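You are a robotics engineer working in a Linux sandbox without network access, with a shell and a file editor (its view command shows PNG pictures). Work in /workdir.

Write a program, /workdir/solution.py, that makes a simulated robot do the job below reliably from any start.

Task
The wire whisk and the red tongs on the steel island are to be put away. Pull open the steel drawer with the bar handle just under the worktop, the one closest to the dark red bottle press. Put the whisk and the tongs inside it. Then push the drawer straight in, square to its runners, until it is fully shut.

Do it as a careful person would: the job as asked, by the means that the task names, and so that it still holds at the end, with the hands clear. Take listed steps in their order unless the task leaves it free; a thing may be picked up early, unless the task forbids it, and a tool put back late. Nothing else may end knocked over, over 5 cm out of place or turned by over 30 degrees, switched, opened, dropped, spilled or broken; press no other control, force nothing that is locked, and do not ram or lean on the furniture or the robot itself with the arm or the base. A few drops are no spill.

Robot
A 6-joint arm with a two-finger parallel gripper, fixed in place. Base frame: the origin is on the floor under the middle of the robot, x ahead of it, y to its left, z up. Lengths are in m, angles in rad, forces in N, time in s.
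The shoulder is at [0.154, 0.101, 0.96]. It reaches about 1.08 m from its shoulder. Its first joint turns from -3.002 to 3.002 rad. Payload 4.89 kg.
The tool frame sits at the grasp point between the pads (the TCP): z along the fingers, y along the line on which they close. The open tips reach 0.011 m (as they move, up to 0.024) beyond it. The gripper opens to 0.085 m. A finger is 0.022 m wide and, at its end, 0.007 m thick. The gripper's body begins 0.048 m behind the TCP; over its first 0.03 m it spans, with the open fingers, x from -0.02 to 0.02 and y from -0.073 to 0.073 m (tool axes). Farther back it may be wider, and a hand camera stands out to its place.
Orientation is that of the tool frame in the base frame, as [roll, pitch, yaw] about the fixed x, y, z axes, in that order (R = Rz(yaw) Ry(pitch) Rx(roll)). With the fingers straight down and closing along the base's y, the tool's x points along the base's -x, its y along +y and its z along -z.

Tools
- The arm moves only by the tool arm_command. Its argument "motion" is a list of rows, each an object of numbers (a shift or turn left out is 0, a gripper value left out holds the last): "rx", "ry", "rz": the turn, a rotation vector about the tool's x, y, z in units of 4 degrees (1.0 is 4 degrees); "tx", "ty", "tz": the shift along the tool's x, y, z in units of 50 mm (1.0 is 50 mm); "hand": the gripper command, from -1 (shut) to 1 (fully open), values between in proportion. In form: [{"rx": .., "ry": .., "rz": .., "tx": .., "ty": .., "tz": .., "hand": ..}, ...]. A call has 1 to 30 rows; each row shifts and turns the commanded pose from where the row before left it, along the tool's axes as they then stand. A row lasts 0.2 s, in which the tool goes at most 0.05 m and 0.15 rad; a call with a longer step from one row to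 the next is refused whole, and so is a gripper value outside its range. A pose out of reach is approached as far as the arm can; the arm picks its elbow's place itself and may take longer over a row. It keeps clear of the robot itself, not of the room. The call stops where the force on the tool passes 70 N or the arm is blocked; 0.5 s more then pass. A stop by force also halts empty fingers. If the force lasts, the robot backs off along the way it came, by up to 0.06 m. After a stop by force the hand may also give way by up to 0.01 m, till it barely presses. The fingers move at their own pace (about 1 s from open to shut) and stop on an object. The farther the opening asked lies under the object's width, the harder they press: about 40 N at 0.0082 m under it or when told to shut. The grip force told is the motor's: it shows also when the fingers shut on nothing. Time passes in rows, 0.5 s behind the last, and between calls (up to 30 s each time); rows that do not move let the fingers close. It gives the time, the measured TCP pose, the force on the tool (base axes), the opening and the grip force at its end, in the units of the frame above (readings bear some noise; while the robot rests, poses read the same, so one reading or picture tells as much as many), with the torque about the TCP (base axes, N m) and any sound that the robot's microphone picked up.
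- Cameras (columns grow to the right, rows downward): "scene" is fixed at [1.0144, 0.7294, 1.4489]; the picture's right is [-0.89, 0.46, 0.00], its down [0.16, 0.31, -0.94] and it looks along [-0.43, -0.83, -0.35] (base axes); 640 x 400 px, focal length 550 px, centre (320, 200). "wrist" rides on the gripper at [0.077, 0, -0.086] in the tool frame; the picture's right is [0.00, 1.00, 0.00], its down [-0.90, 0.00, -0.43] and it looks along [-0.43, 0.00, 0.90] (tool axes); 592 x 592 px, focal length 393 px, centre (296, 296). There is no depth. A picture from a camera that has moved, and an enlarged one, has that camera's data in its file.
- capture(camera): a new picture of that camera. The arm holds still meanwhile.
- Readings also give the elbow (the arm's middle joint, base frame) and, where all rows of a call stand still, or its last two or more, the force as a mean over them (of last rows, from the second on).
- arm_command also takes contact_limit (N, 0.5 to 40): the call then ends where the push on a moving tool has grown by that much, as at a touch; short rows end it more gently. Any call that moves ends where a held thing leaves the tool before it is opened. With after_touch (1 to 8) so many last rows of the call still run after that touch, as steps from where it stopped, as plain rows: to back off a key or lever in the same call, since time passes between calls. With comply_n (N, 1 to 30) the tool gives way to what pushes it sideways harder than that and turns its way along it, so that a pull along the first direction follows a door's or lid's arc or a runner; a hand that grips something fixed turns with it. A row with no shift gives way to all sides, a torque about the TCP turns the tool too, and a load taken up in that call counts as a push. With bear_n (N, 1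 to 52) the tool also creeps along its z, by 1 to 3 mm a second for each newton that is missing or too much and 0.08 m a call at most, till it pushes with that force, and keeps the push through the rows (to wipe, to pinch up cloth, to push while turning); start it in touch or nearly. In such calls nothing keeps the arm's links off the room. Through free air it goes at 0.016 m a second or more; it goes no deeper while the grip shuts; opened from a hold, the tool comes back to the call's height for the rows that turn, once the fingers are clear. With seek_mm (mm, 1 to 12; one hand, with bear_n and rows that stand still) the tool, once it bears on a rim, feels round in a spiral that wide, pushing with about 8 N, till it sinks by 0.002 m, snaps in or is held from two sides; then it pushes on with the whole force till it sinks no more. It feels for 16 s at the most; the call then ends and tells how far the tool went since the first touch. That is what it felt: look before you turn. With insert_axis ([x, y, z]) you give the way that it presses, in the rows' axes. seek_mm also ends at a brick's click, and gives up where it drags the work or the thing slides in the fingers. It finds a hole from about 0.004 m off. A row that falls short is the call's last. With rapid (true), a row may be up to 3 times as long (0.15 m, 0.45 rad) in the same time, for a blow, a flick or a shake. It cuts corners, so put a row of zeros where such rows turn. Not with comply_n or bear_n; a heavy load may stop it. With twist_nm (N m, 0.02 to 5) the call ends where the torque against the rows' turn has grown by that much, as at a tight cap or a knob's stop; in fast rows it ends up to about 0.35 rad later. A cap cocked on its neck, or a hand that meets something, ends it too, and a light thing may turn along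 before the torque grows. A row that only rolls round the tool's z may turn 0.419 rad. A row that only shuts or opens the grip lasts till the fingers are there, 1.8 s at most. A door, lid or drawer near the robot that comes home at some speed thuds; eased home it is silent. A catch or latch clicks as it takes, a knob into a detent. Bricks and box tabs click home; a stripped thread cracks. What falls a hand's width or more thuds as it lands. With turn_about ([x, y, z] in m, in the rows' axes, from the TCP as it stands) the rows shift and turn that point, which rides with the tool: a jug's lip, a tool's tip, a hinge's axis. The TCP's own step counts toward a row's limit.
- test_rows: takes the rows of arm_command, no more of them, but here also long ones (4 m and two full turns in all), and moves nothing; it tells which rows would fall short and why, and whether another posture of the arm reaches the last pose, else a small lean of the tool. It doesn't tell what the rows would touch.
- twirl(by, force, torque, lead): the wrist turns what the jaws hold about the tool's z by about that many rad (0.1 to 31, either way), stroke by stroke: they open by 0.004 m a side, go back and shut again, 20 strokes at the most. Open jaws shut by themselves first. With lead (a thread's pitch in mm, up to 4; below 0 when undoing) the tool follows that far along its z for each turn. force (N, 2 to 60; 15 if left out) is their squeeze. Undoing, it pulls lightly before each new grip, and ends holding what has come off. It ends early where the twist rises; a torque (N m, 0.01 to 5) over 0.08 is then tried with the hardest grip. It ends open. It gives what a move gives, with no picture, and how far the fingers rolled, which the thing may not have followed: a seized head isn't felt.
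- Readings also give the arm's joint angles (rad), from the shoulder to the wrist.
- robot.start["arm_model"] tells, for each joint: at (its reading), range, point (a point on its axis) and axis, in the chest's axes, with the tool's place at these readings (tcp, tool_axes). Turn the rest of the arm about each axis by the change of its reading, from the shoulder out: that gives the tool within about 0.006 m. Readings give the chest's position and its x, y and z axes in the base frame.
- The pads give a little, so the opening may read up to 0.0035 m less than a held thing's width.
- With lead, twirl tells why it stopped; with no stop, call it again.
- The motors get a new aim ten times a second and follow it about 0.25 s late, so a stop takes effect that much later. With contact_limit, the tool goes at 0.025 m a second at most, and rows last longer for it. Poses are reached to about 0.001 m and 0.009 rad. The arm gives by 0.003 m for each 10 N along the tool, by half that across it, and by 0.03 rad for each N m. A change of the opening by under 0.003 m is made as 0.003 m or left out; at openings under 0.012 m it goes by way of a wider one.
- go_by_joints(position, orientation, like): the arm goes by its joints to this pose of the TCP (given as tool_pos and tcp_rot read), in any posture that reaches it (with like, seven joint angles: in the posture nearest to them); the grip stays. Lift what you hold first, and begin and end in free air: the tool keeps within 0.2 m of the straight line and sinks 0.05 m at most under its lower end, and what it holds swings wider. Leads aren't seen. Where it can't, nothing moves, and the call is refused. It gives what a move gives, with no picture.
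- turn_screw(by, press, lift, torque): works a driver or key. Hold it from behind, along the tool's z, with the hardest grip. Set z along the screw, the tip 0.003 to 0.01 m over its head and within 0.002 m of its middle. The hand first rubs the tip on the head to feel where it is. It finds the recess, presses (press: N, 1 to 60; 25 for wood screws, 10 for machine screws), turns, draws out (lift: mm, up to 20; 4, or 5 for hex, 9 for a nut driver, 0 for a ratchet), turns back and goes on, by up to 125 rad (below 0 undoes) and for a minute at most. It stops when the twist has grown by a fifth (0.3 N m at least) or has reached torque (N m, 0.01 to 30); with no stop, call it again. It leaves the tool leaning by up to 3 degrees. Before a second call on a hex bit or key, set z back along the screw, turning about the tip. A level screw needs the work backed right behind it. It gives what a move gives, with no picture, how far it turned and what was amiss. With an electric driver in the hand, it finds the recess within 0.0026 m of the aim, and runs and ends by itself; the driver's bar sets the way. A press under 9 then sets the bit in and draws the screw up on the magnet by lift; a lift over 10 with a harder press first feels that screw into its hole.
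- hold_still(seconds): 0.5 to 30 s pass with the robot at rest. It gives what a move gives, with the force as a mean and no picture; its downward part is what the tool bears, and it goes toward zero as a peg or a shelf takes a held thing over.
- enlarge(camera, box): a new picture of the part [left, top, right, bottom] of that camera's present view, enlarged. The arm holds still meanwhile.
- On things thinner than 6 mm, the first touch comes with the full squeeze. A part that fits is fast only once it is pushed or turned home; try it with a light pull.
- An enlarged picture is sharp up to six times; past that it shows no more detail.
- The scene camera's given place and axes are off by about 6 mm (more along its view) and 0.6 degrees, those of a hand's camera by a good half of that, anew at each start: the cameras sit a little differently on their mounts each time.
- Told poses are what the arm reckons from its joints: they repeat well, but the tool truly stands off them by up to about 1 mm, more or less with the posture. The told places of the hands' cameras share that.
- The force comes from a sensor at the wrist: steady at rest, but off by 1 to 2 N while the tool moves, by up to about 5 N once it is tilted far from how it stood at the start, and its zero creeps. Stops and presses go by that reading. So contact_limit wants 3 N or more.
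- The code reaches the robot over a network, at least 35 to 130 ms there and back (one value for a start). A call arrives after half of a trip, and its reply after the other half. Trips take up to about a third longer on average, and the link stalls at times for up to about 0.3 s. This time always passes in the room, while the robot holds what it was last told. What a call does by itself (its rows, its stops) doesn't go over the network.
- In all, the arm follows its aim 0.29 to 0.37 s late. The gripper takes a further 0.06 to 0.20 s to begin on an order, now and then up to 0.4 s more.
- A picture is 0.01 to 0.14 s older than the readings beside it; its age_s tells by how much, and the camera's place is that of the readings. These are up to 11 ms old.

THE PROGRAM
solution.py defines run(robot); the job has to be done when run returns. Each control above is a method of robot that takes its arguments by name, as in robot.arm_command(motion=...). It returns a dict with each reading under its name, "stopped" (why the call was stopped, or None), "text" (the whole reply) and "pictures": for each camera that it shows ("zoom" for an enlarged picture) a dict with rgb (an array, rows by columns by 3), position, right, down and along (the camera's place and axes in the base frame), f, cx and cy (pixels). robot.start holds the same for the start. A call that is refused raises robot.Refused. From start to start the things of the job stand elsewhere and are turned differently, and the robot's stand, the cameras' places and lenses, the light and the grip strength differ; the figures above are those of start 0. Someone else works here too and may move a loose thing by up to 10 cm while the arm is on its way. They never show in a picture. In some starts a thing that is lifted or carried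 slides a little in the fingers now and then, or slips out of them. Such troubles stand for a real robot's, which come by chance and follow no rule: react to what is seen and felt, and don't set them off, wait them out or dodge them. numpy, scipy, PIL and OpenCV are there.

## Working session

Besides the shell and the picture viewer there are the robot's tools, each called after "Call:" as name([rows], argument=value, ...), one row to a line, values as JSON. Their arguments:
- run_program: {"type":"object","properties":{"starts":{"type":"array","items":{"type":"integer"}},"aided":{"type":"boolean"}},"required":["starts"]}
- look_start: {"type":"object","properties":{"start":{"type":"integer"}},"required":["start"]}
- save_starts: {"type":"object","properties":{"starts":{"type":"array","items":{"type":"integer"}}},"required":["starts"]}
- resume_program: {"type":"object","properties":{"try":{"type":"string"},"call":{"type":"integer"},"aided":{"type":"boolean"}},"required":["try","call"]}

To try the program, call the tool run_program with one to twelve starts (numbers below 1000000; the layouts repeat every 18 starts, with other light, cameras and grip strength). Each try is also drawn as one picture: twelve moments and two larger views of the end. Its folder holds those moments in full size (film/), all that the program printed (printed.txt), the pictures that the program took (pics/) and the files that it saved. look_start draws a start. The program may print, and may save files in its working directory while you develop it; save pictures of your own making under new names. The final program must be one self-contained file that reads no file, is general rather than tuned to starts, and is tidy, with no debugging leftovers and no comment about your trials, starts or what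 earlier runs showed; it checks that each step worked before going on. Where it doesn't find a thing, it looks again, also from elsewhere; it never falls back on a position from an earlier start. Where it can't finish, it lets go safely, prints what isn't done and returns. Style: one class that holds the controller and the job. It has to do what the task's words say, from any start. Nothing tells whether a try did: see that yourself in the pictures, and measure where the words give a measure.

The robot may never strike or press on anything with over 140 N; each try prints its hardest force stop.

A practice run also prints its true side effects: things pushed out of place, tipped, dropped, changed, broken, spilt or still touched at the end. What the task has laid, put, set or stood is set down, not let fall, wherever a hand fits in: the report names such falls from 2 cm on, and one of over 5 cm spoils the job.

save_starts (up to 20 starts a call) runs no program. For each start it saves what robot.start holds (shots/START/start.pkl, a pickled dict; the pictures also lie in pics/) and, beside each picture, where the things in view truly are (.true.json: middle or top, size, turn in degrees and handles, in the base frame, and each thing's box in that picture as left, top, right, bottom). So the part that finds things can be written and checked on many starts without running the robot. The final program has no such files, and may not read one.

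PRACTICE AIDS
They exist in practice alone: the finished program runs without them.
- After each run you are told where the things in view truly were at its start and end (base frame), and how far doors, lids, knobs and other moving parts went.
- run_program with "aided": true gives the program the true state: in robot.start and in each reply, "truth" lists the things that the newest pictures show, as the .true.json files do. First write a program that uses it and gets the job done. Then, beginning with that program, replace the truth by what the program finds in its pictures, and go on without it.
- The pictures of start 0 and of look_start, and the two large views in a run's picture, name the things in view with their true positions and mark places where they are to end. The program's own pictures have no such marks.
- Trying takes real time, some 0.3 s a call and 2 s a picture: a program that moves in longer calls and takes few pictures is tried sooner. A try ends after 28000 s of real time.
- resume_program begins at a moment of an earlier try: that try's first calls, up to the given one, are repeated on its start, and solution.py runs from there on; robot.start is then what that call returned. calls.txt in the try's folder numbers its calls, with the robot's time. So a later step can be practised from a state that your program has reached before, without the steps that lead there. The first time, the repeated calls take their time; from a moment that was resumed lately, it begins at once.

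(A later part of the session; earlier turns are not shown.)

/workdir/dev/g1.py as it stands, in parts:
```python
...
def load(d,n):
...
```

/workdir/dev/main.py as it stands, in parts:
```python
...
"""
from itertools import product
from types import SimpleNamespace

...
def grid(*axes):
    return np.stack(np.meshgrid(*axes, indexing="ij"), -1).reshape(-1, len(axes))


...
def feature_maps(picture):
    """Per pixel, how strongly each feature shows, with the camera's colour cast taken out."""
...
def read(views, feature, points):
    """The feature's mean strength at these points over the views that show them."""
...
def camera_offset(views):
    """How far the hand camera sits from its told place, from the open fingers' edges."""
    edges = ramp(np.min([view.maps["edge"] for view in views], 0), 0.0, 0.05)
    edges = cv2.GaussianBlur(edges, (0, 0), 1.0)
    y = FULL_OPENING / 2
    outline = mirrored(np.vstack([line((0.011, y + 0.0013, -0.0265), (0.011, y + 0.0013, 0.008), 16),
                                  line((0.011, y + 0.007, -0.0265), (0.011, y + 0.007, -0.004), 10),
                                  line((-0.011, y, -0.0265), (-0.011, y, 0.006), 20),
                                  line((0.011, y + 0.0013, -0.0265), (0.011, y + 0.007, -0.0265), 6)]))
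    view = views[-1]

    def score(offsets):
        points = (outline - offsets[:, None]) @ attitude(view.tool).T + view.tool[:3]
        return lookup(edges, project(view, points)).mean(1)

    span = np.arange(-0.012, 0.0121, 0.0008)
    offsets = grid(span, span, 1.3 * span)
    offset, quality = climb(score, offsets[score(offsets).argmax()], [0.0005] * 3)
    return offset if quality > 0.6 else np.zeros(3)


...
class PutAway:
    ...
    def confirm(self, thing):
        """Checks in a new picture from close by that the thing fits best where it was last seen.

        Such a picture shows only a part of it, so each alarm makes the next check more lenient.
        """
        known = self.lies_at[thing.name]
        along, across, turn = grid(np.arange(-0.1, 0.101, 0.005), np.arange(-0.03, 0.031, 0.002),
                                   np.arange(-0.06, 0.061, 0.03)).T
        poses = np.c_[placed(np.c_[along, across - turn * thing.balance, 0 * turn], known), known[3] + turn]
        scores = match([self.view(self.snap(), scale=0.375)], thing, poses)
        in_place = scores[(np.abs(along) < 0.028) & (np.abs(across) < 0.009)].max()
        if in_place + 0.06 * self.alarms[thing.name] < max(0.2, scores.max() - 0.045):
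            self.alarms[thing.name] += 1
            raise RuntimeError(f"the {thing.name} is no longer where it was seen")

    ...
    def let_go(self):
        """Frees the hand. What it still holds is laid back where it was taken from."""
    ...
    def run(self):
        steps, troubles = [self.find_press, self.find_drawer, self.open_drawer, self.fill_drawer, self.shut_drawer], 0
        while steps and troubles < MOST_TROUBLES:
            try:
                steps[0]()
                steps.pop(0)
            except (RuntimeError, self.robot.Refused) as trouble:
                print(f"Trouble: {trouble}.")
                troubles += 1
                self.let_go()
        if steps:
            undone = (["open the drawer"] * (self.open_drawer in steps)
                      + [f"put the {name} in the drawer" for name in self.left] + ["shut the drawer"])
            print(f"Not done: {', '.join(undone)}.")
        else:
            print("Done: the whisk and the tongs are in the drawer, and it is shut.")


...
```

```bash
cd /workdir && for s in 18 21 26; do echo "=== $s"; grep -E "RAISED|search|TRUE|HEARD|STOP|plan|match|lower" runs/019_start$s/log.txt | cut -c1-170 | sed -n '4,45p'; done
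```

```text
=== 18
   cap 3  TRUE whisk [0.203 0.008 0.027] 1.56 t0 TRUE tongs [0.127 0.055 0.012] 4.67 t2
   cap 4  TRUE whisk [0.2  0.01 0.03] 1.56 t0 TRUE tongs [0.124 0.057 0.015] 4.66 t2
   cap 5  TRUE whisk [0.2  0.01 0.03] 1.56 t0 TRUE tongs [0.124 0.057 0.015] 4.66 t2
   cap 6  TRUE whisk [0.2  0.01 0.03] 1.56 t0 TRUE tongs [0.124 0.057 0.015] 4.66 t2
   cap 7  TRUE whisk [0.2  0.01 0.03] 1.56 t0 TRUE tongs [0.124 0.057 0.015] 4.66 t2
   cap 8  TRUE whisk [0.2  0.01 0.03] 1.56 t0 TRUE tongs [0.124 0.057 0.015] 4.66 t2
    search whisk 2 [ 0.204 -0.005  0.     1.581] 0.73
    search tongs 2 [0.116 0.189 0.    4.663] 0.90
53 plan () -> [ 0.204 -0.029  0.028  4.722  0.    -0.367] origin [-0.033  0.     0.018] open 0.044 place [ 0.116  0.189 -0.163  3.142  0.611 -0.367] cpu 3.8
   cap 9  TRUE whisk [0.2  0.01 0.03] 1.56 t0 TRUE tongs [0.124 0.057 0.015] 4.66 t2
    match whisk 0.49 [-2  1  0]
   cap 10  TRUE whisk [0.2  0.01 0.03] 1.56 t0 TRUE tongs [0.124 0.057 0.015] 4.66 t2
    match whisk 0.40 [-2  1  1]
   STOP stopped in row 3: the held thing left the tool; the commanded pose is now the measured one [-1.005, 0.85, 0.0, 0.904, 2.072, 1.758, -2.628]
   cap 11  TRUE whisk [0.204 0.008 0.03 ] 1.59 t0 TRUE tongs [0.124 0.057 0.015] 4.66 t2
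   cap 12  TRUE whisk [0.204 0.008 0.03 ] 1.59 t0 TRUE tongs [0.124 0.057 0.015] 4.66 t2
    search whisk 2 [ 0.208 -0.007  0.     1.602] 0.74
    search tongs 2 [0.116 0.189 0.    4.663] 0.89
87 plan () -> [ 0.208 -0.029  0.028  4.743  0.    -0.489] origin [-0.033  0.     0.015] open 0.044 place [ 0.119  0.189 -0.163  3.142  0.611 -0.489] cpu 3.7
   cap 13  TRUE whisk [0.204 0.008 0.03 ] 1.59 t0 TRUE tongs [0.124 0.057 0.015] 4.66 t2
    match whisk 0.49 [-2  0  0]
   cap 14  TRUE whisk [0.204 0.008 0.03 ] 1.59 t0 TRUE tongs [0.124 0.057 0.015] 4.66 t2
    match whisk 0.40 [-1  1  2]
123 lower ([ 0.119  0.359  0.08   3.142  0.611 -0.489], [ 0.119  0.189 -0.163  3.142  0.611 -0.489]) -> True cpu 0.0
   cap 15  TRUE whisk [ 0.155  0.169 -0.171] 6.25 t0 TRUE tongs [0.124 0.057 0.015] 4.66 t2
   cap 16  TRUE whisk [ 0.155  0.169 -0.171] 6.25 t0 TRUE tongs [0.124 0.057 0.015] 4.66 t2
    search whisk 2 [ 0.132  0.171 -0.195  6.255] 0.80
   cap 17  TRUE whisk [ 0.155  0.169 -0.171] 6.25 t0 TRUE tongs [0.124 0.057 0.015] 4.66 t2
   cap 18  TRUE whisk [ 0.155  0.169 -0.171] 6.25 t0 TRUE tongs [0.124 0.057 0.015] 4.66 t2
    search tongs 2 [0.116 0.189 0.    4.662] 0.90
141 plan () -> [0.114 0.074 0.029 1.52  0.262 0.   ] origin [ 0.115 -0.     0.029] open 0.071 place [ 0.148  0.253 -0.17   3.142  0.     0.   ] cpu 4.8
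   cap 19  TRUE whisk [ 0.155  0.169 -0.171] 6.25 t0 TRUE tongs [0.124 0.057 0.015] 4.66 t2
    match tongs 0.86 [0 0 0]
   cap 20  TRUE whisk [ 0.155  0.169 -0.171] 6.25 t0 TRUE tongs [0.124 0.057 0.015] 4.66 t2
    match tongs 0.66 [1 0 0]
173 lower ([0.148 0.253 0.08  3.142 0.    0.   ], [ 0.148  0.253 -0.17   3.142  0.     0.   ]) -> True cpu 0.0
   cap 21  TRUE whisk [ 0.155  0.169 -0.171] 6.25 t0 TRUE tongs [ 0.164  0.267 -0.183] 0.0 t0
   cap 22  TRUE whisk [ 0.155  0.169 -0.171] 6.25 t0 TRUE tongs [ 0.164  0.267 -0.183] 0.0 t0
    search tongs 2 [ 0.036  0.256 -0.195 -0.004] 0.82
   cap 23  TRUE whisk [ 0.151 -0.148 -0.171] 6.25 t0 TRUE tongs [ 0.159 -0.05  -0.183] 0.0 t0
    match steel 0.84 
=== 21
   cap 3  TRUE whisk [0.191 0.041 0.027] 1.71 t0 TRUE tongs [ 0.094 -0.01   0.015] 1.57 t0
   cap 4  TRUE whisk [0.195 0.04  0.025] 1.71 t0 TRUE tongs [ 0.097 -0.011  0.013] 1.57 t0
   cap 5  TRUE whisk [0.195 0.04  0.025] 1.71 t0 TRUE tongs [ 0.097 -0.011  0.013] 1.57 t0
   cap 6  TRUE whisk [0.195 0.04  0.025] 1.71 t0 TRUE tongs [ 0.097 -0.011  0.013] 1.57 t0
   cap 7  TRUE whisk [0.195 0.04  0.025] 1.71 t0 TRUE tongs [ 0.097 -0.011  0.013] 1.57 t0
   cap 8  TRUE whisk [0.195 0.04  0.025] 1.71 t0 TRUE tongs [ 0.097 -0.011  0.013] 1.57 t0
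    search whisk 2 [0.201 0.018 0.    1.746] 0.65
    search tongs 2 [ 0.111 -0.143  0.     1.572] 0.86
54 plan () -> [ 0.207 -0.008  0.029  1.746  0.087  0.244] origin [0.032 0.    0.022] open 0.044 place [ 0.111  0.183 -0.173  0.    -0.611  0.244] cpu 4.7
   cap 9  TRUE whisk [0.195 0.04  0.025] 1.71 t0 TRUE tongs [ 0.097 -0.011  0.013] 1.57 t0
    match whisk 0.40 [-1  2 -2]
   cap 10  TRUE whisk [0.195 0.04  0.025] 1.71 t0 TRUE tongs [ 0.097 -0.011  0.013] 1.57 t0
    match whisk 0.39 [-17   3  -2]
confirm RAISED the whisk is no longer where it was seen
   cap 11  TRUE whisk [0.195 0.04  0.025] 1.71 t0 TRUE tongs [ 0.097 -0.011  0.013] 1.57 t0
   cap 12  TRUE whisk [0.195 0.04  0.025] 1.71 t0 TRUE tongs [ 0.097 -0.011  0.013] 1.57 t0
    search whisk 2 [0.201 0.018 0.    1.744] 0.69
    search tongs 2 [ 0.11  -0.144  0.     1.57 ] 0.87
78 plan () -> [ 0.207 -0.007  0.029  1.744  0.087  0.244] origin [0.032 0.    0.022] open 0.044 place [ 0.111  0.183 -0.173  0.    -0.611  0.244] cpu 4.7
   cap 13  TRUE whisk [0.195 0.04  0.025] 1.71 t0 TRUE tongs [ 0.097 -0.011  0.013] 1.57 t0
    match whisk 0.42 [-2  2 -2]
   cap 14  TRUE whisk [0.195 0.04  0.025] 1.71 t0 TRUE tongs [ 0.097 -0.011  0.013] 1.57 t0
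    match whisk 0.38 [-17   2  -1]
114 lower ([ 0.111  0.36   0.08   0.    -0.611  0.244], [ 0.111  0.183 -0.173  0.    -0.611  0.244]) -> True cpu 0.0
   cap 15  TRUE whisk [ 0.16   0.178 -0.178] 6.28 t36 TRUE tongs [ 0.097 -0.011  0.013] 1.57 t0
   cap 16  TRUE whisk [ 0.16   0.178 -0.178] 6.28 t36 TRUE tongs [ 0.097 -0.011  0.013] 1.57 t0
    search whisk 2 [ 0.137  0.169 -0.205  0.044] 0.76
   cap 17  TRUE whisk [ 0.16   0.178 -0.178] 6.28 t36 TRUE tongs [ 0.097 -0.011  0.013] 1.57 t0
   cap 18  TRUE whisk [ 0.16   0.178 -0.178] 6.28 t36 TRUE tongs [ 0.097 -0.011  0.013] 1.57 t0
    search tongs 2 [ 0.11  -0.143  0.     1.57 ] 0.85
131 plan () -> [ 0.115 -0.021  0.031  1.57   0.262  0.367] origin [-0.103  0.     0.073] open 0.071 place [ 0.152  0.252 -0.176  0.     0.     0.367] cpu 3.4
   cap 19  TRUE whisk [ 0.16   0.178 -0.178] 6.28 t36 TRUE tongs [ 0.097 -0.011  0.013] 1.57 t0
    match tongs 0.70 [-1  0  0]
   cap 20  TRUE whisk [ 0.16   0.178 -0.178] 6.28 t36 TRUE tongs [ 0.097 -0.011  0.013] 1.57 t0
    match tongs 0.77 [-1  0  0]
161 lower ([0.152 0.252 0.08  0.    0.    0.367], [ 0.152  0.252 -0.176  0.     0.     0.367]) -> True cpu 0.0
   cap 21  TRUE whisk [ 0.16   0.178 -0.178] 6.28 t36 TRUE tongs [ 0.163  0.265 -0.188] 6.28 t0
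   cap 22  TRUE whisk [ 0.16   0.178 -0.178] 6.28 t36 TRUE tongs [ 0.163  0.265 -0.188] 6.28 t0
    search tongs 2 [ 0.032  0.25  -0.205 -0.007] 0.89
   cap 23  TRUE whisk [ 0.159 -0.14  -0.178] 6.28 t36 TRUE tongs [ 0.162 -0.053 -0.188] 6.28 t0
    match steel 0.78 
=== 26
   cap 3  TRUE whisk [0.191 0.017 0.027] 1.59 t0 TRUE tongs [ 0.097 -0.018  0.015] 1.55 t0
   cap 4  TRUE whisk [0.191 0.023 0.029] 1.6 t0 TRUE tongs [ 0.097 -0.014  0.017] 1.56 t0
   cap 5  TRUE whisk [0.191 0.023 0.029] 1.6 t0 TRUE tongs [ 0.097 -0.014  0.017] 1.56 t0
   cap 6  TRUE whisk [0.191 0.023 0.029] 1.6 t0 TRUE tongs [ 0.097 -0.014  0.017] 1.56 t0
   cap 7  TRUE whisk [0.191 0.023 0.029] 1.6 t0 TRUE tongs [ 0.097 -0.014  0.017] 1.56 t0
   cap 8  TRUE whisk [0.191 0.023 0.029] 1.6 t0 TRUE tongs [ 0.097 -0.014  0.017] 1.56 t0
    search whisk 2 [ 0.196 -0.001  0.     1.603] 0.71
    search tongs 2 [ 0.11  -0.144  0.     1.566] 0.85
56 plan () -> [ 0.198 -0.025  0.029  4.745 -0.087 -0.367] origin [-0.033  0.     0.019] open 0.044 place [ 0.118  0.19  -0.17   3.037  0.611 -0.367] cpu 4.7
   cap 9  TRUE whisk [ 0.204 -0.029  0.029] 1.6 t0 TRUE tongs [ 0.097 -0.014  0.017] 1.56 t0
    match whisk 0.65 [-14  -4   0]
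confirm RAISED the whisk is no longer where it was seen
   cap 10  TRUE whisk [ 0.204 -0.029  0.029] 1.6 t0 TRUE tongs [ 0.097 -0.014  0.017] 1.56 t0
   cap 11  TRUE whisk [ 0.204 -0.029  0.029] 1.6 t0 TRUE tongs [ 0.097 -0.014  0.017] 1.56 t0
    search whisk 2 [ 0.206 -0.057  0.     1.585] 0.69
    search tongs 2 [ 0.111 -0.144  0.     1.567] 0.86
82 plan () -> [ 0.21  -0.078  0.03   4.727 -0.175 -0.489] origin [-0.033  0.     0.017] open 0.044 place [ 0.12   0.191 -0.17   3.142  0.611 -0.489] cpu 3.7
   cap 12  TRUE whisk [ 0.204 -0.029  0.029] 1.6 t0 TRUE tongs [ 0.097 -0.014  0.017] 1.56 t0
    match whisk 0.42 [-4  0 -1]
   cap 13  TRUE whisk [ 0.204 -0.029  0.029] 1.6 t0 TRUE tongs [ 0.097 -0.014  0.017] 1.56 t0
    match whisk 0.35 [0 1 2]
   STOP stopped in row 3: the held thing left the tool; the commanded pose is now the measured one [-0.215, 0.656, 0.0, 1.288, 2.295, 1.953, -2.702]
   cap 14  TRUE whisk [ 0.202 -0.033  0.029] 1.6 t0 TRUE tongs [ 0.097 -0.014  0.017] 1.56 t0
   cap 15  TRUE whisk [ 0.202 -0.033  0.029] 1.6 t0 TRUE tongs [ 0.097 -0.014  0.017] 1.56 t0
    search whisk 2 [ 0.206 -0.062  0.     1.596] 0.67
    search tongs 2 [ 0.11  -0.145  0.     1.565] 0.87
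118 plan () -> [ 0.207 -0.082  0.028  4.738  0.    -0.611] origin [-0.032  0.     0.011] open 0.044 place [ 0.121  0.19  -0.17   3.142  0.611 -0.611] cpu 3.3
   cap 16  TRUE whisk [ 0.202 -0.033  0.029] 1.6 t0 TRUE tongs [ 0.097 -0.014  0.017] 1.56 t0
    match whisk 0.42 [-3  1 -1]
   cap 17  TRUE whisk [ 0.202 -0.033  0.029] 1.6 t0 TRUE tongs [ 0.097 -0.014  0.017] 1.56 t0
    match whisk 0.33 [-1  1  1]
154 lower ([ 0.121  0.365  0.08   3.142  0.611 -0.611], [ 0.121  0.19  -0.17   3.142  0.611 -0.611]) -> True cpu 0.0
   cap 18  TRUE whisk [ 0.169  0.174 -0.172] 6.27 t0 TRUE tongs [ 0.097 -0.014  0.017] 1.56 t0
   cap 19  TRUE whisk [ 0.169  0.174 -0.172] 6.27 t0 TRUE tongs [ 0.097 -0.014  0.017] 1.56 t0
    search whisk 2 [ 0.142  0.173 -0.202  6.277] 0.78
   cap 20  TRUE whisk [ 0.169  0.174 -0.172] 6.27 t0 TRUE tongs [ 0.097 -0.014  0.017] 1.56 t0
   cap 21  TRUE whisk [ 0.169  0.174 -0.172] 6.27 t0 TRUE tongs [ 0.097 -0.014  0.017] 1.56 t0
    search tongs 2 [ 0.111 -0.145  0.     1.566] 0.85
172 plan () -> [ 0.116 -0.023  0.031  1.566  0.262  0.367] origin [-0.103  0.     0.073] open 0.071 place [ 0.156  0.254 -0.174  0.     0.     0.367] cpu 3.6
   cap 22  TRUE whisk [ 0.169  0.174 -0.172] 6.27 t0 TRUE tongs [ 0.097 -0.014  0.017] 1.56 t0
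    match tongs 0.72 [-1  0  0]
   cap 23  TRUE whisk [ 0.169  0.174 -0.172] 6.27 t0 TRUE tongs [ 0.097 -0.014  0.017] 1.56 t0
```

```bash
cd /workdir && cp dev/main.py dev/main_v3.py && python3 - <<'EOF'
import re
p='dev/main.py'
s=open(p).read()
def rep(a,b):
    global s
    assert s.count(a)==1,(a,s.count(a))
    s=s.replace(a,b)
rep('''raise RuntimeError(f"the {thing.name} is no longer where it was seen")''',
    '''raise RuntimeError(f"a close look does not show the {thing.name} in the same place")''')
rep('''    span = np.arange(-0.012, 0.0121, 0.0008)
    offsets = grid(span, span, 1.3 * span)''','''    steps = np.arange(-0.012, 0.0121, 0.0008)
    offsets = grid(steps, steps, 1.3 * steps)''')
rep('''from itertools import product
''','''from contextlib import suppress
from itertools import product
''')
rep('''                troubles += 1
                self.let_go()
''','''                troubles += 1
                with suppress(self.robot.Refused):
                    self.let_go()
''')
rep('''        steps, troubles = [self.find_press, self.find_drawer, self.open_drawer, self.fill_drawer, self.shut_drawer], 0
''','''        """Does the steps in order. After a trouble the hand is freed and the step begins anew."""
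        steps = [self.find_press, self.find_drawer, self.open_drawer, self.fill_drawer, self.shut_drawer]
        troubles = 0
''')
open(p,'w').write(s)
EOF
awk 'length>118{print FILENAME": "FNR": "length}' dev/main.py
python3 - <<'EOF'
import ast,re
src=open('/workdir/dev/main.py').read()
t=ast.parse(src)
names=set()
for n in ast.walk(t):
    if isinstance(n,(ast.FunctionDef,ast.ClassDef)): names.add(n.name)
    elif isinstance(n,ast.Name) and isinstance(n.ctx,ast.Store): names.add(n.id)
    elif isinstance(n,ast.Attribute) and isinstance(n.ctx,ast.Store): names.add(n.attr)
    elif isinstance(n,ast.keyword) and n.arg: names.add(n.arg)
    elif isinstance(n,ast.alias): names.add(n.asname or n.name)
    elif isinstance(n,ast.arg): names.add(n.arg)
for n in sorted(names):
    c=len(re.findall(r'\b'+re.escape(n)+r'\b',src))
    if c<2: print('once:',n)
# unused locals
for f in ast.walk(t):
    if isinstance(f,ast.FunctionDef):
        st={n.id for n in ast.walk(f) if isinstance(n,ast.Name) and isinstance(n.ctx,ast.Store)}|{a.arg for a in f.args.args}
        ld={n.id for n in ast.walk(f) if isinstance(n,ast.Name) and isinstance(n.ctx,ast.Load)}
        u=st-ld-{'_','self'}
        if u: print(f.name,u)
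EOF
```

```text
once: __init__
once: balanced_tree
once: compact_nodes
once: endpoint
once: eps
once: fx
once: fy
once: indexing
once: interpolation
```

```bash
cd /workdir && cp dev/main.py solution.py && python3 -c "import solution; print('ok')" && rm -rf __pycache__
```

```text
ok
```

Call:
run_program(starts=[100,101,102,103,104,105,106,107,108,109,110,111])

```text
start 100: the program ran to its end; ended at 216 s after 90 calls; force stops 0; side effects: none; picture: runs/020_start100/film.png
truly, at the start (base frame, m): crown cap drawer middle [0.741, -0.105, 0.736], slid to 0.0 (shut 0.0, open 0.32); whisk middle [0.764, -0.073, 0.927], turned 138.0 degrees; tongs middle [0.71, -0.173, 0.916], turned -36.0 degrees
truly, at the end (base frame, m): crown cap drawer middle [0.741, -0.105, 0.736], slid to 0.0 (shut 0.0, open 0.32); tongs middle [0.791, -0.148, 0.714], turned 45.0 degrees
truly, parts that move: crown cap drawer slides from 0 (shut) to 320 (open) mm: 0 at the start, 0 to 320 on the way, 0 at the end; capper lever turns from 100 (shut) to -4 (open) degrees: 100 at the start, 100 to 100 on the way, 100 at the end
Trouble: a close look does not show the whisk in the same place.
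Done: the whisk and the tongs are in the drawer, and it is shut.

start 101: the program ran to its end; ended at 223 s after 94 calls; force stops 0; side effects: none; picture: runs/020_start101/film.png
truly, at the start (base frame, m): crown cap drawer middle [0.649, 0.55, 0.736], slid to 0.0 (shut 0.0, open 0.32); whisk middle [0.65, 0.6, 0.927], turned 180.0 degrees; tongs middle [0.603, 0.527, 0.912], turned 4.0 degrees
truly, at the end (base frame, m): crown cap drawer middle [0.649, 0.55, 0.736], slid to -0.0 (shut 0.0, open 0.32); tongs middle [0.745, 0.55, 0.714], turned -85.0 degrees
truly, parts that move: crown cap drawer slides from 0 (shut) to 320 (open) mm: 0 at the start, 0 to 320 on the way, -0 at the end; capper lever turns from 100 (shut) to -4 (open) degrees: 100 at the start, 100 to 100 on the way, 100 at the end
Trouble: the whisk slipped from the fingers.
Done: the whisk and the tongs are in the drawer, and it is shut.

start 102: the program ran to its end; ended at 187 s after 80 calls; force stops 0; side effects: none; picture: runs/020_start102/film.png
truly, at the start (base frame, m): crown cap drawer middle [0.777, -0.07, 0.736], slid to 0.0 (shut 0.0, open 0.32); whisk middle [0.813, -0.035, 0.927], turned 135.0 degrees; tongs middle [0.76, -0.091, 0.915], turned 134.0 degrees; crown cap middle [0.488, -0.247, 0.902], turned 135.0 degrees; capper lever middle [0.739, -0.244, 1.298], turned to 100.0 degrees (shut 100.0, open -4.0); glass juice bottle middle [0.566, -0.325, 1.01], turned -135.0 degrees; crown cap middle [0.438, -0.297, 0.902], turned 135.0 degrees; glass juice bottle middle [0.495, -0.396, 1.01], turned -135.0 degrees
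truly, at the end (base frame, m): crown cap drawer middle [0.777, -0.07, 0.736], slid to -0.0 (shut 0.0, open 0.32); tongs middle [0.83, -0.112, 0.714], turned 45.0 degrees
truly, parts that move: crown cap drawer slides from 0 (shut) to 320 (open) mm: 0 at the start, 0 to 320 on the way, -0 at the end; capper lever turns from 100 (shut) to -4 (open) degrees: 100 at the start, 100 to 100 on the way, 100 at the end
Done: the whisk and the tongs are in the drawer, and it is shut.

start 103: the program ran to its end; ended at 179 s after 80 calls; force stops 0; side effects: none; picture: runs/020_start103/film.png
truly, at the start (base frame, m): crown cap drawer middle [0.812, -0.105, 0.736], slid to 0.0 (shut 0.0, open 0.32); whisk middle [0.849, -0.071, 0.927], turned 135.0 degrees; tongs middle [0.759, -0.101, 0.915], turned 138.0 degrees; glass juice bottle middle [0.601, -0.361, 1.01], turned -135.0 degrees; glass juice bottle middle [0.53, -0.431, 1.01], turned -135.0 degrees; crown cap middle [0.523, -0.283, 0.902], turned 135.0 degrees; crown cap middle [0.474, -0.332, 0.902], turned 135.0 degrees; capper lever middle [0.775, -0.28, 1.298], turned to 100.0 degrees (shut 100.0, open -4.0); funnel middle [0.778, -0.566, 0.962], turned -135.0 degrees
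truly, at the end (base frame, m): crown cap drawer middle [0.812, -0.105, 0.736], slid to -0.0 (shut 0.0, open 0.32); tongs middle [0.865, -0.144, 0.714], turned 45.0 degrees
truly, parts that move: crown cap drawer slides from 0 (shut) to 320 (open) mm: 0 at the start, 0 to 320 on the way, -0 at the end; capper lever turns from 100 (shut) to -4 (open) degrees: 100 at the start, 100 to 100 on the way, 100 at the end
Done: the whisk and the tongs are in the drawer, and it is shut.

start 104: the program ran to its end; ended at 188 s after 80 calls; force stops 0; side effects: none; picture: runs/020_start104/film.png
truly, at the start (base frame, m): crown cap drawer middle [0.741, -0.105, 0.736], slid to 0.0 (shut 0.0, open 0.32); whisk middle [0.778, -0.071, 0.927], turned 135.0 degrees; tongs middle [0.705, -0.128, 0.915], turned -34.0 degrees
truly, at the end (base frame, m): crown cap drawer middle [0.741, -0.105, 0.736], slid to -0.0 (shut 0.0, open 0.32); tongs middle [0.795, -0.145, 0.714], turned 46.0 degrees
truly, parts that move: crown cap drawer slides from 0 (shut) to 320 (open) mm: 0 at the start, 0 to 320 on the way, -0 at the end; capper lever turns from 100 (shut) to -4 (open) degrees: 100 at the start, 100 to 100 on the way, 100 at the end
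Done: the whisk and the tongs are in the drawer, and it is shut.

start 105: the program ran to its end; ended at 206 s after 91 calls; force stops 0; side effects: none; picture: runs/020_start105/film.png
truly, at the start (base frame, m): crown cap drawer middle [0.599, 0.5, 0.736], slid to 0.0 (shut 0.0, open 0.32); whisk middle [0.609, 0.519, 0.927], turned -2.0 degrees; tongs middle [0.625, 0.445, 0.915], turned 180.0 degrees
truly, at the end (base frame, m): crown cap drawer middle [0.599, 0.5, 0.736], slid to 0.0 (shut 0.0, open 0.32); whisk middle [0.774, 0.486, 0.726], turned -83.0 degrees; tongs middle [0.665, 0.501, 0.714], turned 91.0 degrees
truly, parts that move: crown cap drawer slides from 0 (shut) to 320 (open) mm: 0 at the start, 0 to 320 on the way, 0 at the end; capper lever turns from 100 (shut) to -4 (open) degrees: 100 at the start, 100 to 100 on the way, 100 at the end
Trouble: the fingers met something on their way down to the whisk.
Done: the whisk and the tongs are in the drawer, and it is shut.

start 106: the program ran to its end; ended at 190 s after 80 calls; force stops 0; side effects: none; picture: runs/020_start106/film.png
truly, at the start (base frame, m): crown cap drawer middle [0.777, -0.07, 0.736], slid to 0.0 (shut 0.0, open 0.32); whisk middle [0.823, -0.024, 0.927], turned 137.0 degrees; tongs middle [0.757, -0.127, 0.915], turned 135.0 degrees
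truly, at the end (base frame, m): crown cap drawer middle [0.777, -0.07, 0.736], slid to -0.0 (shut 0.0, open 0.32); tongs middle [0.835, -0.104, 0.714], turned 47.0 degrees
truly, parts that move: crown cap drawer slides from 0 (shut) to 320 (open) mm: 0 at the start, 0 to 320 on the way, -0 at the end; capper lever turns from 100 (shut) to -4 (open) degrees: 100 at the start, 100 to 100 on the way, 100 at the end
Done: the whisk and the tongs are in the drawer, and it is shut.

start 107: the program ran to its end; ended at 183 s after 80 calls; force stops 0; side effects: none; picture: runs/020_start107/film.png
truly, at the start (base frame, m): crown cap drawer middle [0.812, -0.105, 0.736], slid to 0.0 (shut 0.0, open 0.32); whisk middle [0.832, -0.083, 0.927], turned 133.0 degrees; tongs middle [0.792, -0.162, 0.915], turned 135.0 degrees; capper lever middle [0.775, -0.28, 1.298], turned to 100.0 degrees (shut 100.0, open -4.0); crown cap middle [0.523, -0.283, 0.902], turned 135.0 degrees; glass juice bottle middle [0.601, -0.361, 1.01], turned -135.0 degrees; crown cap middle [0.474, -0.332, 0.902], turned 135.0 degrees; glass juice bottle middle [0.53, -0.431, 1.01], turned -135.0 degrees
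truly, at the end (base frame, m): crown cap drawer middle [0.812, -0.105, 0.736], slid to 0.0 (shut 0.0, open 0.32); whisk middle [0.931, -0.21, 0.726], turned 45.0 degrees; tongs middle [0.868, -0.141, 0.714], turned 46.0 degrees
truly, parts that move: crown cap drawer slides from 0 (shut) to 320 (open) mm: 0 at the start, 0 to 320 on the way, 0 at the end; capper lever turns from 100 (shut) to -4 (open) degrees: 100 at the start, 100 to 100 on the way, 100 at the end
Done: the whisk and the tongs are in the drawer, and it is shut.

start 108: the program ran to its end; ended at 188 s after 80 calls; force stops 0; side effects: none; picture: runs/020_start108/film.png
truly, at the start (base frame, m): crown cap drawer middle [0.55, -0.648, 0.736], slid to 0.0 (shut 0.0, open 0.32); whisk middle [0.6, -0.65, 0.927], turned 90.0 degrees; tongs middle [0.523, -0.604, 0.912], turned -92.0 degrees
truly, at the end (base frame, m): crown cap drawer middle [0.55, -0.648, 0.736], slid to 0.0 (shut 0.0, open 0.32); tongs middle [0.558, -0.714, 0.714], turned 0.0 degrees
truly, parts that move: crown cap drawer slides from 0 (shut) to 320 (open) mm: 0 at the start, 0 to 320 on the way, 0 at the end; capper lever turns from 100 (shut) to -4 (open) degrees: 100 at the start, 100 to 100 on the way, 100 at the end
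Done: the whisk and the tongs are in the drawer, and it is shut.

start 109: the program ran to its end; ended at 187 s after 80 calls; force stops 0; side effects: none; picture: runs/020_start109/film.png
truly, at the start (base frame, m): crown cap drawer middle [0.777, -0.07, 0.736], slid to 0.0 (shut 0.0, open 0.32); whisk middle [0.793, -0.027, 0.927], turned -38.0 degrees; tongs middle [0.757, -0.127, 0.915], turned 135.0 degrees; capper lever middle [0.739, -0.244, 1.298], turned to 100.0 degrees (shut 100.0, open -4.0); glass juice bottle middle [0.566, -0.325, 1.01], turned -135.0 degrees; crown cap middle [0.488, -0.247, 0.902], turned 135.0 degrees; crown cap middle [0.438, -0.297, 0.902], turned 135.0 degrees; glass juice bottle middle [0.495, -0.396, 1.01], turned -135.0 degrees
truly, at the end (base frame, m): crown cap drawer middle [0.777, -0.07, 0.736], slid to 0.0 (shut 0.0, open 0.32); tongs middle [0.834, -0.11, 0.714], turned 44.0 degrees
truly, parts that move: crown cap drawer slides from 0 (shut) to 320 (open) mm: 0 at the start, 0 to 320 on the way, 0 at the end; capper lever turns from 100 (shut) to -4 (open) degrees: 100 at the start, 100 to 100 on the way, 100 at the end
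Done: the whisk and the tongs are in the drawer, and it is shut.

start 110: the program ran to its end; ended at 182 s after 80 calls; force stops 0; side effects: none; picture: runs/020_start110/film.png
truly, at the start (base frame, m): crown cap drawer middle [0.55, -0.648, 0.736], slid to 0.0 (shut 0.0, open 0.32); whisk middle [0.59, -0.652, 0.927], turned 81.0 degrees; tongs middle [0.496, -0.675, 0.915], turned 90.0 degrees; crown cap middle [0.22, -0.57, 0.902], turned 90.0 degrees; crown cap middle [0.15, -0.57, 0.902], turned 90.0 degrees; glass juice bottle middle [0.22, -0.68, 1.01], turned -180.0 degrees; glass juice bottle middle [0.12, -0.68, 1.01], turned -180.0 degrees; capper lever middle [0.4, -0.745, 1.298], turned to 100.0 degrees (shut 100.0, open -4.0)
truly, at the end (base frame, m): crown cap drawer middle [0.55, -0.648, 0.736], slid to 0.0 (shut 0.0, open 0.32); whisk middle [0.555, -0.814, 0.726], turned -7.0 degrees; tongs middle [0.56, -0.715, 0.714], turned 0.0 degrees
truly, parts that move: crown cap drawer slides from 0 (shut) to 320 (open) mm: 0 at the start, 0 to 320 on the way, 0 at the end; capper lever turns from 100 (shut) to -4 (open) degrees: 100 at the start, 100 to 100 on the way, 100 at the end
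Done: the whisk and the tongs are in the drawer, and it is shut.

start 111: the program ran to its end; ended at 185 s after 80 calls; force stops 0; side effects: none; picture: runs/020_start111/film.png
truly, at the start (base frame, m): crown cap drawer middle [0.812, -0.105, 0.736], slid to 0.0 (shut 0.0, open 0.32); whisk middle [0.825, -0.057, 0.927], turned 143.0 degrees; tongs middle [0.792, -0.162, 0.915], turned 135.0 degrees; glass juice bottle middle [0.53, -0.431, 1.01], turned -135.0 degrees; glass juice bottle middle [0.601, -0.361, 1.01], turned -135.0 degrees; crown cap middle [0.474, -0.332, 0.902], turned 135.0 degrees; crown cap middle [0.523, -0.283, 0.902], turned 135.0 degrees; capper lever middle [0.775, -0.28, 1.298], turned to 100.0 degrees (shut 100.0, open -4.0)
truly, at the end (base frame, m): crown cap drawer middle [0.812, -0.105, 0.736], slid to 0.0 (shut 0.0, open 0.32); tongs middle [0.866, -0.145, 0.714], turned 45.0 degrees
truly, parts that move: crown cap drawer slides from 0 (shut) to 320 (open) mm: 0 at the start, 0 to 320 on the way, 0 at the end; capper lever turns from 100 (shut) to -4 (open) degrees: 100 at the start, 100 to 100 on the way, 100 at the end
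Done: the whisk and the tongs are in the drawer, and it is shut.
```

```bash
cd /workdir && ls runs/020_start105/pics | grep png | tr '\n' ' '; echo; sed -n 20,50p runs/020_start105/calls.txt | cut -c1-220
cat > dev/last.py <<'EOF'
import sys,glob
from PIL import Image, ImageDraw
dirs=sorted(glob.glob('/workdir/runs/%s_start*'%sys.argv[1]))
S=330
im=Image.new('RGB',(S*4,S*((len(dirs)+3)//4)))
for i,d in enumerate(dirs):
    f=sorted(glob.glob(d+'/pics/*wrist.png'))[-2]
    t=Image.open(f).convert('RGB').resize((S,S),Image.LANCZOS)
    ImageDraw.Draw(t).text((4,4),d.split('start')[-1],fill=(255,255,0))
    im.paste(t,(S*(i%4),S*(i//4)))
im.save('/workdir/pics/last.png')
EOF
python3 dev/last.py 020
```

```text
000_scene.png 000_wrist.png 004_wrist.png 006_wrist.png 008_wrist.png 011_wrist.png 026_wrist.png 028_wrist.png 031_wrist.png 033_wrist.png 038_wrist.png 045_wrist.png 047_wrist.png 052_wrist.png 055_wrist.png 069_wrist.png 071_wrist.png 074_wrist.png 076_wrist.png 081_wrist.png 084_wrist.png 098_wrist.png 100_wrist.png 115_wrist.png 
20 48.1 s capture
21 49.6 s arm_command
22 49.7 s capture
23 52.0 s arm_command
24 52.1 s capture
25 54.3 s arm_command
26 54.4 s capture
27 62.2 s arm_command
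28 64.7 s arm_command
29 65.6 s arm_command
30 65.7 s capture
31 69.6 s arm_command
32 71.1 s arm_command
33 72.9 s arm_command
34 74.7 s arm_command
35 74.8 s capture
36 76.8 s arm_command
37 76.9 s capture
38 84.5 s arm_command
39 86.8 s arm_command
40 87.7 s arm_command
41 87.8 s capture
42 92.1 s arm_command
43 92.2 s capture
44 94.1 s arm_command
45 95.4 s arm_command
46 99.7 s arm_command
47 101.4 s arm_command
48 110.3 s arm_command
49 111.2 s arm_command
50 112.5 s arm_command
```

View /workdir/pics/last.png

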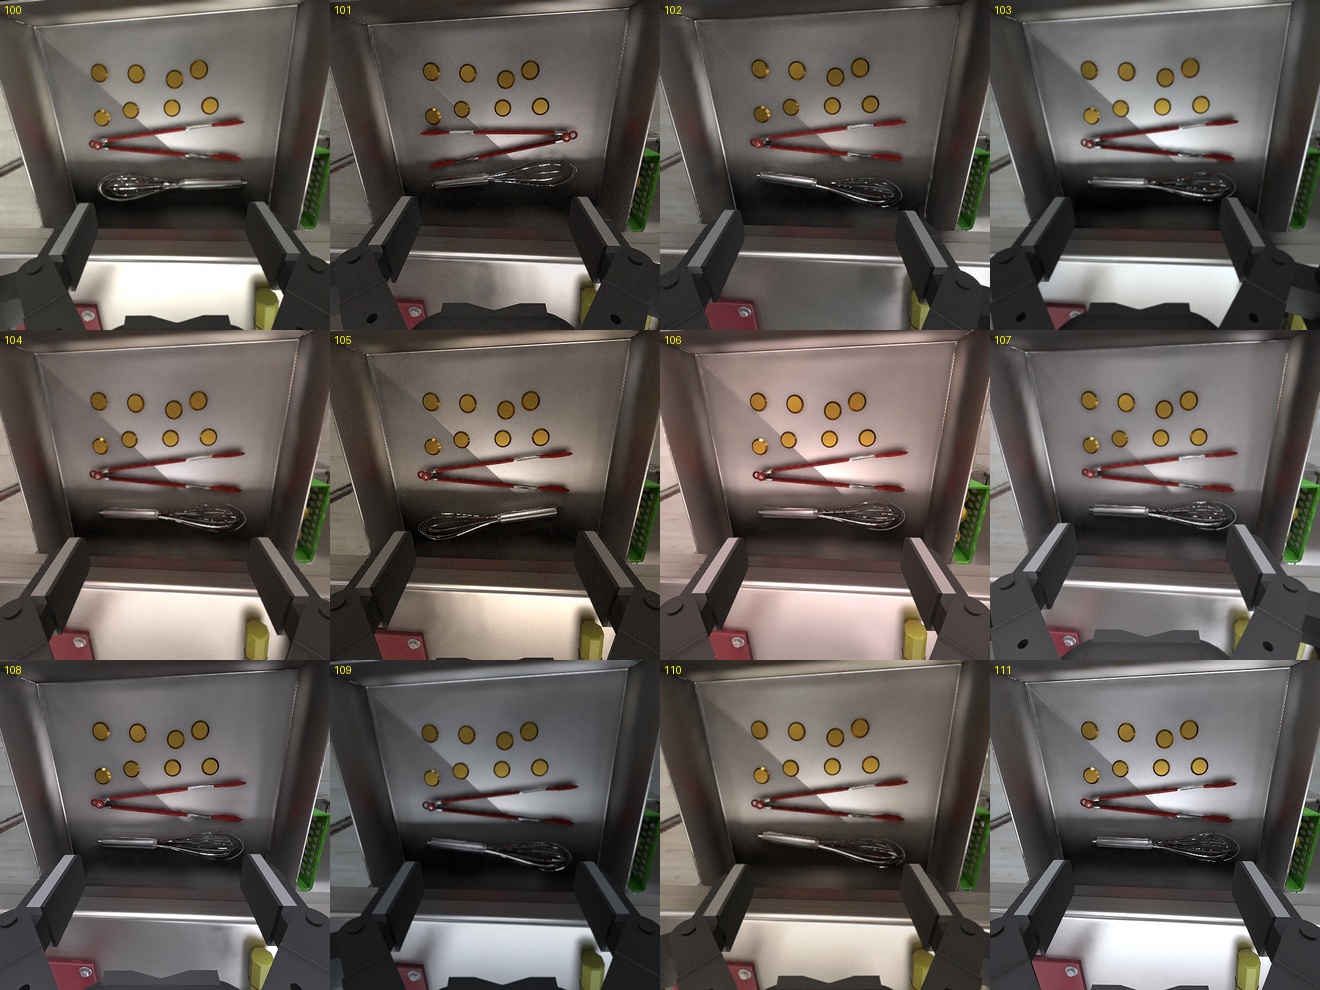

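```bash
cd /workdir && python3 - <<'EOF'
from PIL import Image, ImageDraw
d='runs/020_start105/pics/'
ns=['031','033','038','045','047','052']
S=400
im=Image.new('RGB',(S*3,S*2))
for i,n in enumerate(ns):
    t=Image.open(d+n+'_wrist.png').convert('RGB').resize((S,S),Image.LANCZOS)
    ImageDraw.Draw(t).text((4,4),n,fill=(255,255,0))
    im.paste(t,(S*(i%3),S*(i//3)))
im.save('pics/s1.png')
EOF
```

```text
(no output)
```

View /workdir/pics/s1.png

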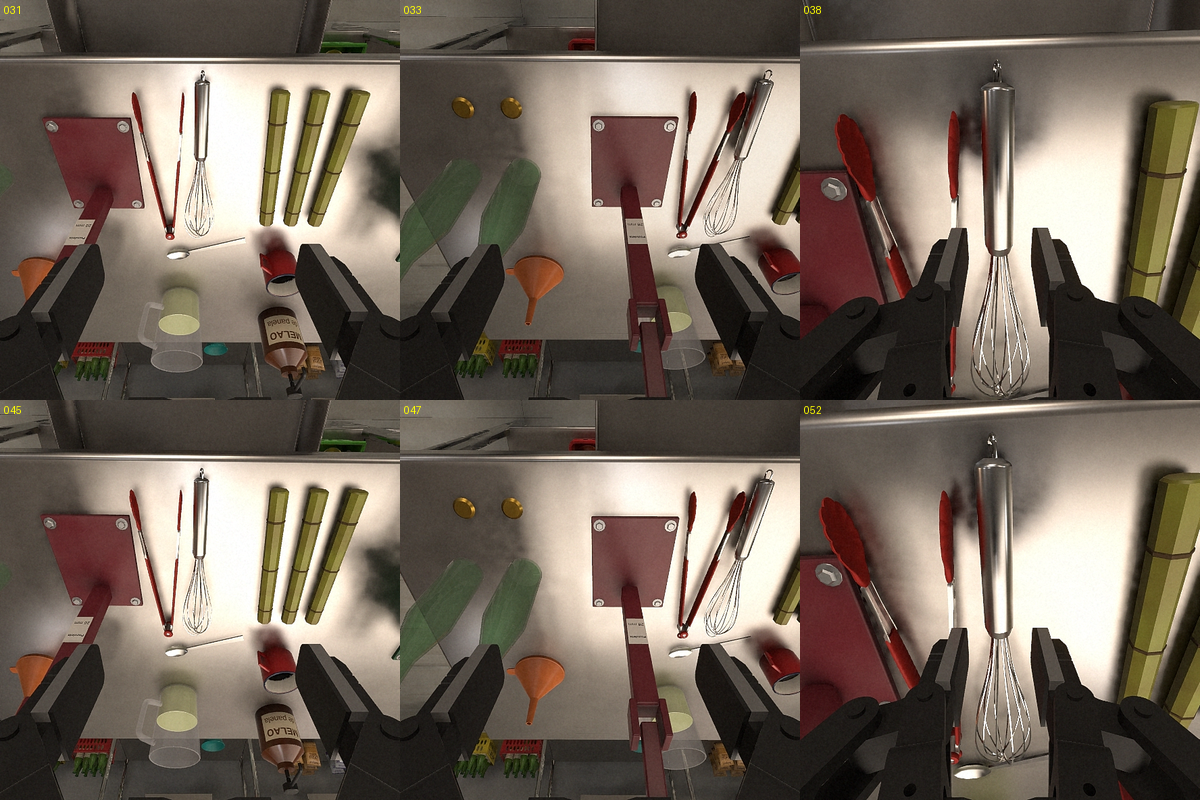

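```bash
cd /workdir && cat dev/main.py dev/debug.py > solution.py
```

```text
(no output)
```

Call:
run_program(starts=[105], aided=true)

```text
start 105: the program ran to its end; ended at 185 s after 80 calls; force stops 0; side effects: none; picture: runs/021_start105/film.png
truly, at the start (base frame, m): crown cap drawer middle [0.599, 0.5, 0.736], slid to 0.0 (shut 0.0, open 0.32); whisk middle [0.609, 0.519, 0.927], turned -2.0 degrees; tongs middle [0.625, 0.445, 0.915], turned 180.0 degrees
truly, at the end (base frame, m): crown cap drawer middle [0.599, 0.5, 0.736], slid to 0.0 (shut 0.0, open 0.32); whisk middle [0.775, 0.497, 0.726], turned -84.0 degrees; tongs middle [0.665, 0.506, 0.714], turned 90.0 degrees
truly, parts that move: crown cap drawer slides from 0 (shut) to 320 (open) mm: 0 at the start, 0 to 320 on the way, 0 at the end; capper lever turns from 100 (shut) to -4 (open) degrees: 100 at the start, 100 to 100 on the way, 100 at the end
Done: the whisk and the tongs are in the drawer, and it is shut.
```

```bash
cd /workdir && cp dev/main.py solution.py; sed -n '/search whisk/,$p' runs/021_start105/log.txt | head -32 | cut -c1-250
```

```text
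    search whisk 2 [0.171 0.022 0.    4.671] 0.64
    search tongs 2 [ 0.111 -0.142  0.     1.571] 0.61
55 plan () -> [0.172 0.054 0.027 1.529 0.    0.122] origin [-0.028  0.     0.031] open 0.030 place [ 0.198  0.181 -0.172  0.105 -0.611  0.122] cpu 4.8
   cap 9  TRUE whisk [0.171 0.003 0.027] 4.67 t0 TRUE tongs [ 0.097 -0.012  0.015] 1.57 t0
    match whisk 0.66 [ 0 -1  0]
67 confirm (whisk) -> None cpu 0.5
 72 follow {'contact_limit': 5} goal [0.172 0.054 0.027 1.529 0.    0.122] at [ 0.174  0.054  0.027  1.526 -0.002  0.12 ] w 0.0304 F [-0.2, 0.7, -0.2]  
   cap 10  TRUE whisk [0.171 0.003 0.027] 4.67 t0 TRUE tongs [ 0.097 -0.012  0.015] 1.57 t0
    match whisk 0.35 [ 3  3 -2]
72 confirm (whisk) -> None cpu 0.5
  grip 0.02 25.9
 90 follow {'contact_limit': 5} goal [ 0.199  0.169 -0.188  0.105 -0.613  0.126] at [ 0.199  0.18  -0.172  0.105 -0.613  0.126] w 0.02 F [-1.0, 0.6, -1.4] stopped in row 11: the force on the tool changed by as much as was ask 
90 lower ([ 0.18   0.356  0.08   0.105 -0.611  0.122], [ 0.198  0.181 -0.172  0.105 -0.611  0.122]) -> True cpu 0.0
   cap 11  TRUE whisk [ 0.15   0.156 -0.174] 3.24 t0 TRUE tongs [ 0.097 -0.012  0.015] 1.57 t0
   cap 12  TRUE whisk [ 0.15   0.156 -0.174] 3.24 t0 TRUE tongs [ 0.097 -0.012  0.015] 1.57 t0
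    search whisk 2 [ 0.17   0.159 -0.203  3.257] 0.72
102 put_down () -> None cpu 1.1
   cap 13  TRUE whisk [ 0.15   0.156 -0.174] 3.24 t0 TRUE tongs [ 0.097 -0.012  0.015] 1.57 t0
   cap 14  TRUE whisk [ 0.15   0.156 -0.174] 3.24 t0 TRUE tongs [ 0.097 -0.012  0.015] 1.57 t0
    search tongs 2 [ 0.112 -0.142  0.     1.576] 0.49
107 plan () -> [ 0.116 -0.017  0.031  1.576  0.262  0.489] origin [-0.095  0.     0.087] open 0.071 place [ 0.155  0.251 -0.174  0.     0.     0.489] cpu 3.7
   cap 15  TRUE whisk [ 0.15   0.156 -0.174] 3.24 t0 TRUE tongs [ 0.097 -0.012  0.015] 1.57 t0
    match tongs 0.69 [-1  0 -1]
116 confirm (tongs) -> None cpu 0.2
 120 follow {'contact_limit': 5} goal [ 0.116 -0.017  0.031  1.576  0.262  0.489] at [ 0.116 -0.017  0.031  1.581  0.259  0.487] w 0.0708 F [0.0, 1.3, -1.9]  
   cap 16  TRUE whisk [ 0.15   0.156 -0.174] 3.24 t0 TRUE tongs [ 0.097 -0.012  0.015] 1.57 t0
    match tongs 0.72 [-5  1  0]
120 confirm (tongs) -> None cpu 0.2
  grip 0.0125 25.6
 137 follow {'contact_limit': 5} goal [ 0.155  0.251 -0.19  -0.002  0.001  0.482] at [ 0.155  0.251 -0.17  -0.002  0.001  0.487] w 0.0125 F [2.1, 2.1, 2.6] stopped in row 9: the force on the tool changed by as much as was aske 
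137 lower ([0.155 0.251 0.08  0.    0.    0.489], [ 0.155  0.251 -0.174  0.     0.     0.489]) -> True cpu 0.0
   cap 17  TRUE whisk [ 0.15   0.156 -0.174] 3.24 t0 TRUE tongs [ 0.159  0.266 -0.186] 6.28 t0
```

```bash
cd /workdir && for d in runs/018_* runs/019_* runs/021_*; do echo -n "$(basename $d): "; grep -E "search tongs" $d/log.txt | awk '{printf "%s ", $NF}'; echo -n " | whisk "; grep -E "search whisk" $d/log.txt | awk '{printf "%s ", $NF}'; echo; done
cat > dev/h1.py <<'EOF'
import sys,pickle,numpy as np
sys.path.insert(0,'/workdir/dev')
import main as M
from PIL import Image
from types import SimpleNamespace as NS
rows=[]
for a in sys.argv[2:]:
    c=pickle.load(open('/workdir/runs/%s.pkl'%a,'rb'))
    rgb=c['reply']['pictures']['wrist']['rgb']
    m=M.feature_maps(rgb)[sys.argv[1]]
    rows.append(np.vstack([rgb[60:400,100:520],np.repeat((m[60:400,100:520]*255).astype(np.uint8)[...,None],3,2)]))
Image.fromarray(np.hstack(rows)).save('/workdir/pics/s1.png')
EOF
python3 dev/h1.py scarlet 021_start105/cap13 021_start105/cap14 019_start23/cap18
```

```text
018_start10: 0.83 0.84 0.90  | whisk 0.81 0.77 
018_start13: 0.81 0.82 0.88  | whisk 0.71 0.76 
018_start14: 0.85 0.86 0.90  | whisk 0.67 0.73 
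018_start15: 0.84 0.84 0.85  | whisk 0.56 0.70 
018_start4: 0.89 0.89 0.87  | whisk 0.78 0.80 
018_start5: 0.67 0.70 0.88  | whisk 0.64 0.69 
018_start6: 0.86 0.83 0.89  | whisk 0.71 0.83 
018_start8: 0.82 0.81 0.83 0.88  | whisk 0.79 0.76 0.80 
019_start16: 0.88 0.89 0.90  | whisk 0.77 0.79 
019_start17: 0.80 0.80 0.88  | whisk 0.73 0.78 
019_start18: 0.90 0.89 0.90 0.82  | whisk 0.73 0.74 0.80 
019_start19: 0.84 0.83 0.92  | whisk 0.57 0.75 
019_start20: 0.73 0.76 0.75 0.87  | whisk 0.67 0.65 0.76 
019_start21: 0.86 0.87 0.85 0.89  | whisk 0.65 0.69 0.76 
019_start22: 0.82 0.83 0.87  | whisk 0.72 0.79 
019_start23: 0.75 0.72 0.54 0.88  | whisk 0.62 0.76 
019_start24: 0.84 0.84 0.87 0.87  | whisk 0.77 0.86 
019_start25: 0.90 0.91 0.88  | whisk 0.80 0.84 
019_start26: 0.85 0.86 0.87 0.85 0.93  | whisk 0.71 0.69 0.67 0.78 
019_start27: 0.66 0.69 0.84  | whisk 0.76 0.72 
021_start105: 0.61 0.49 0.77  | whisk 0.64 0.72 
```

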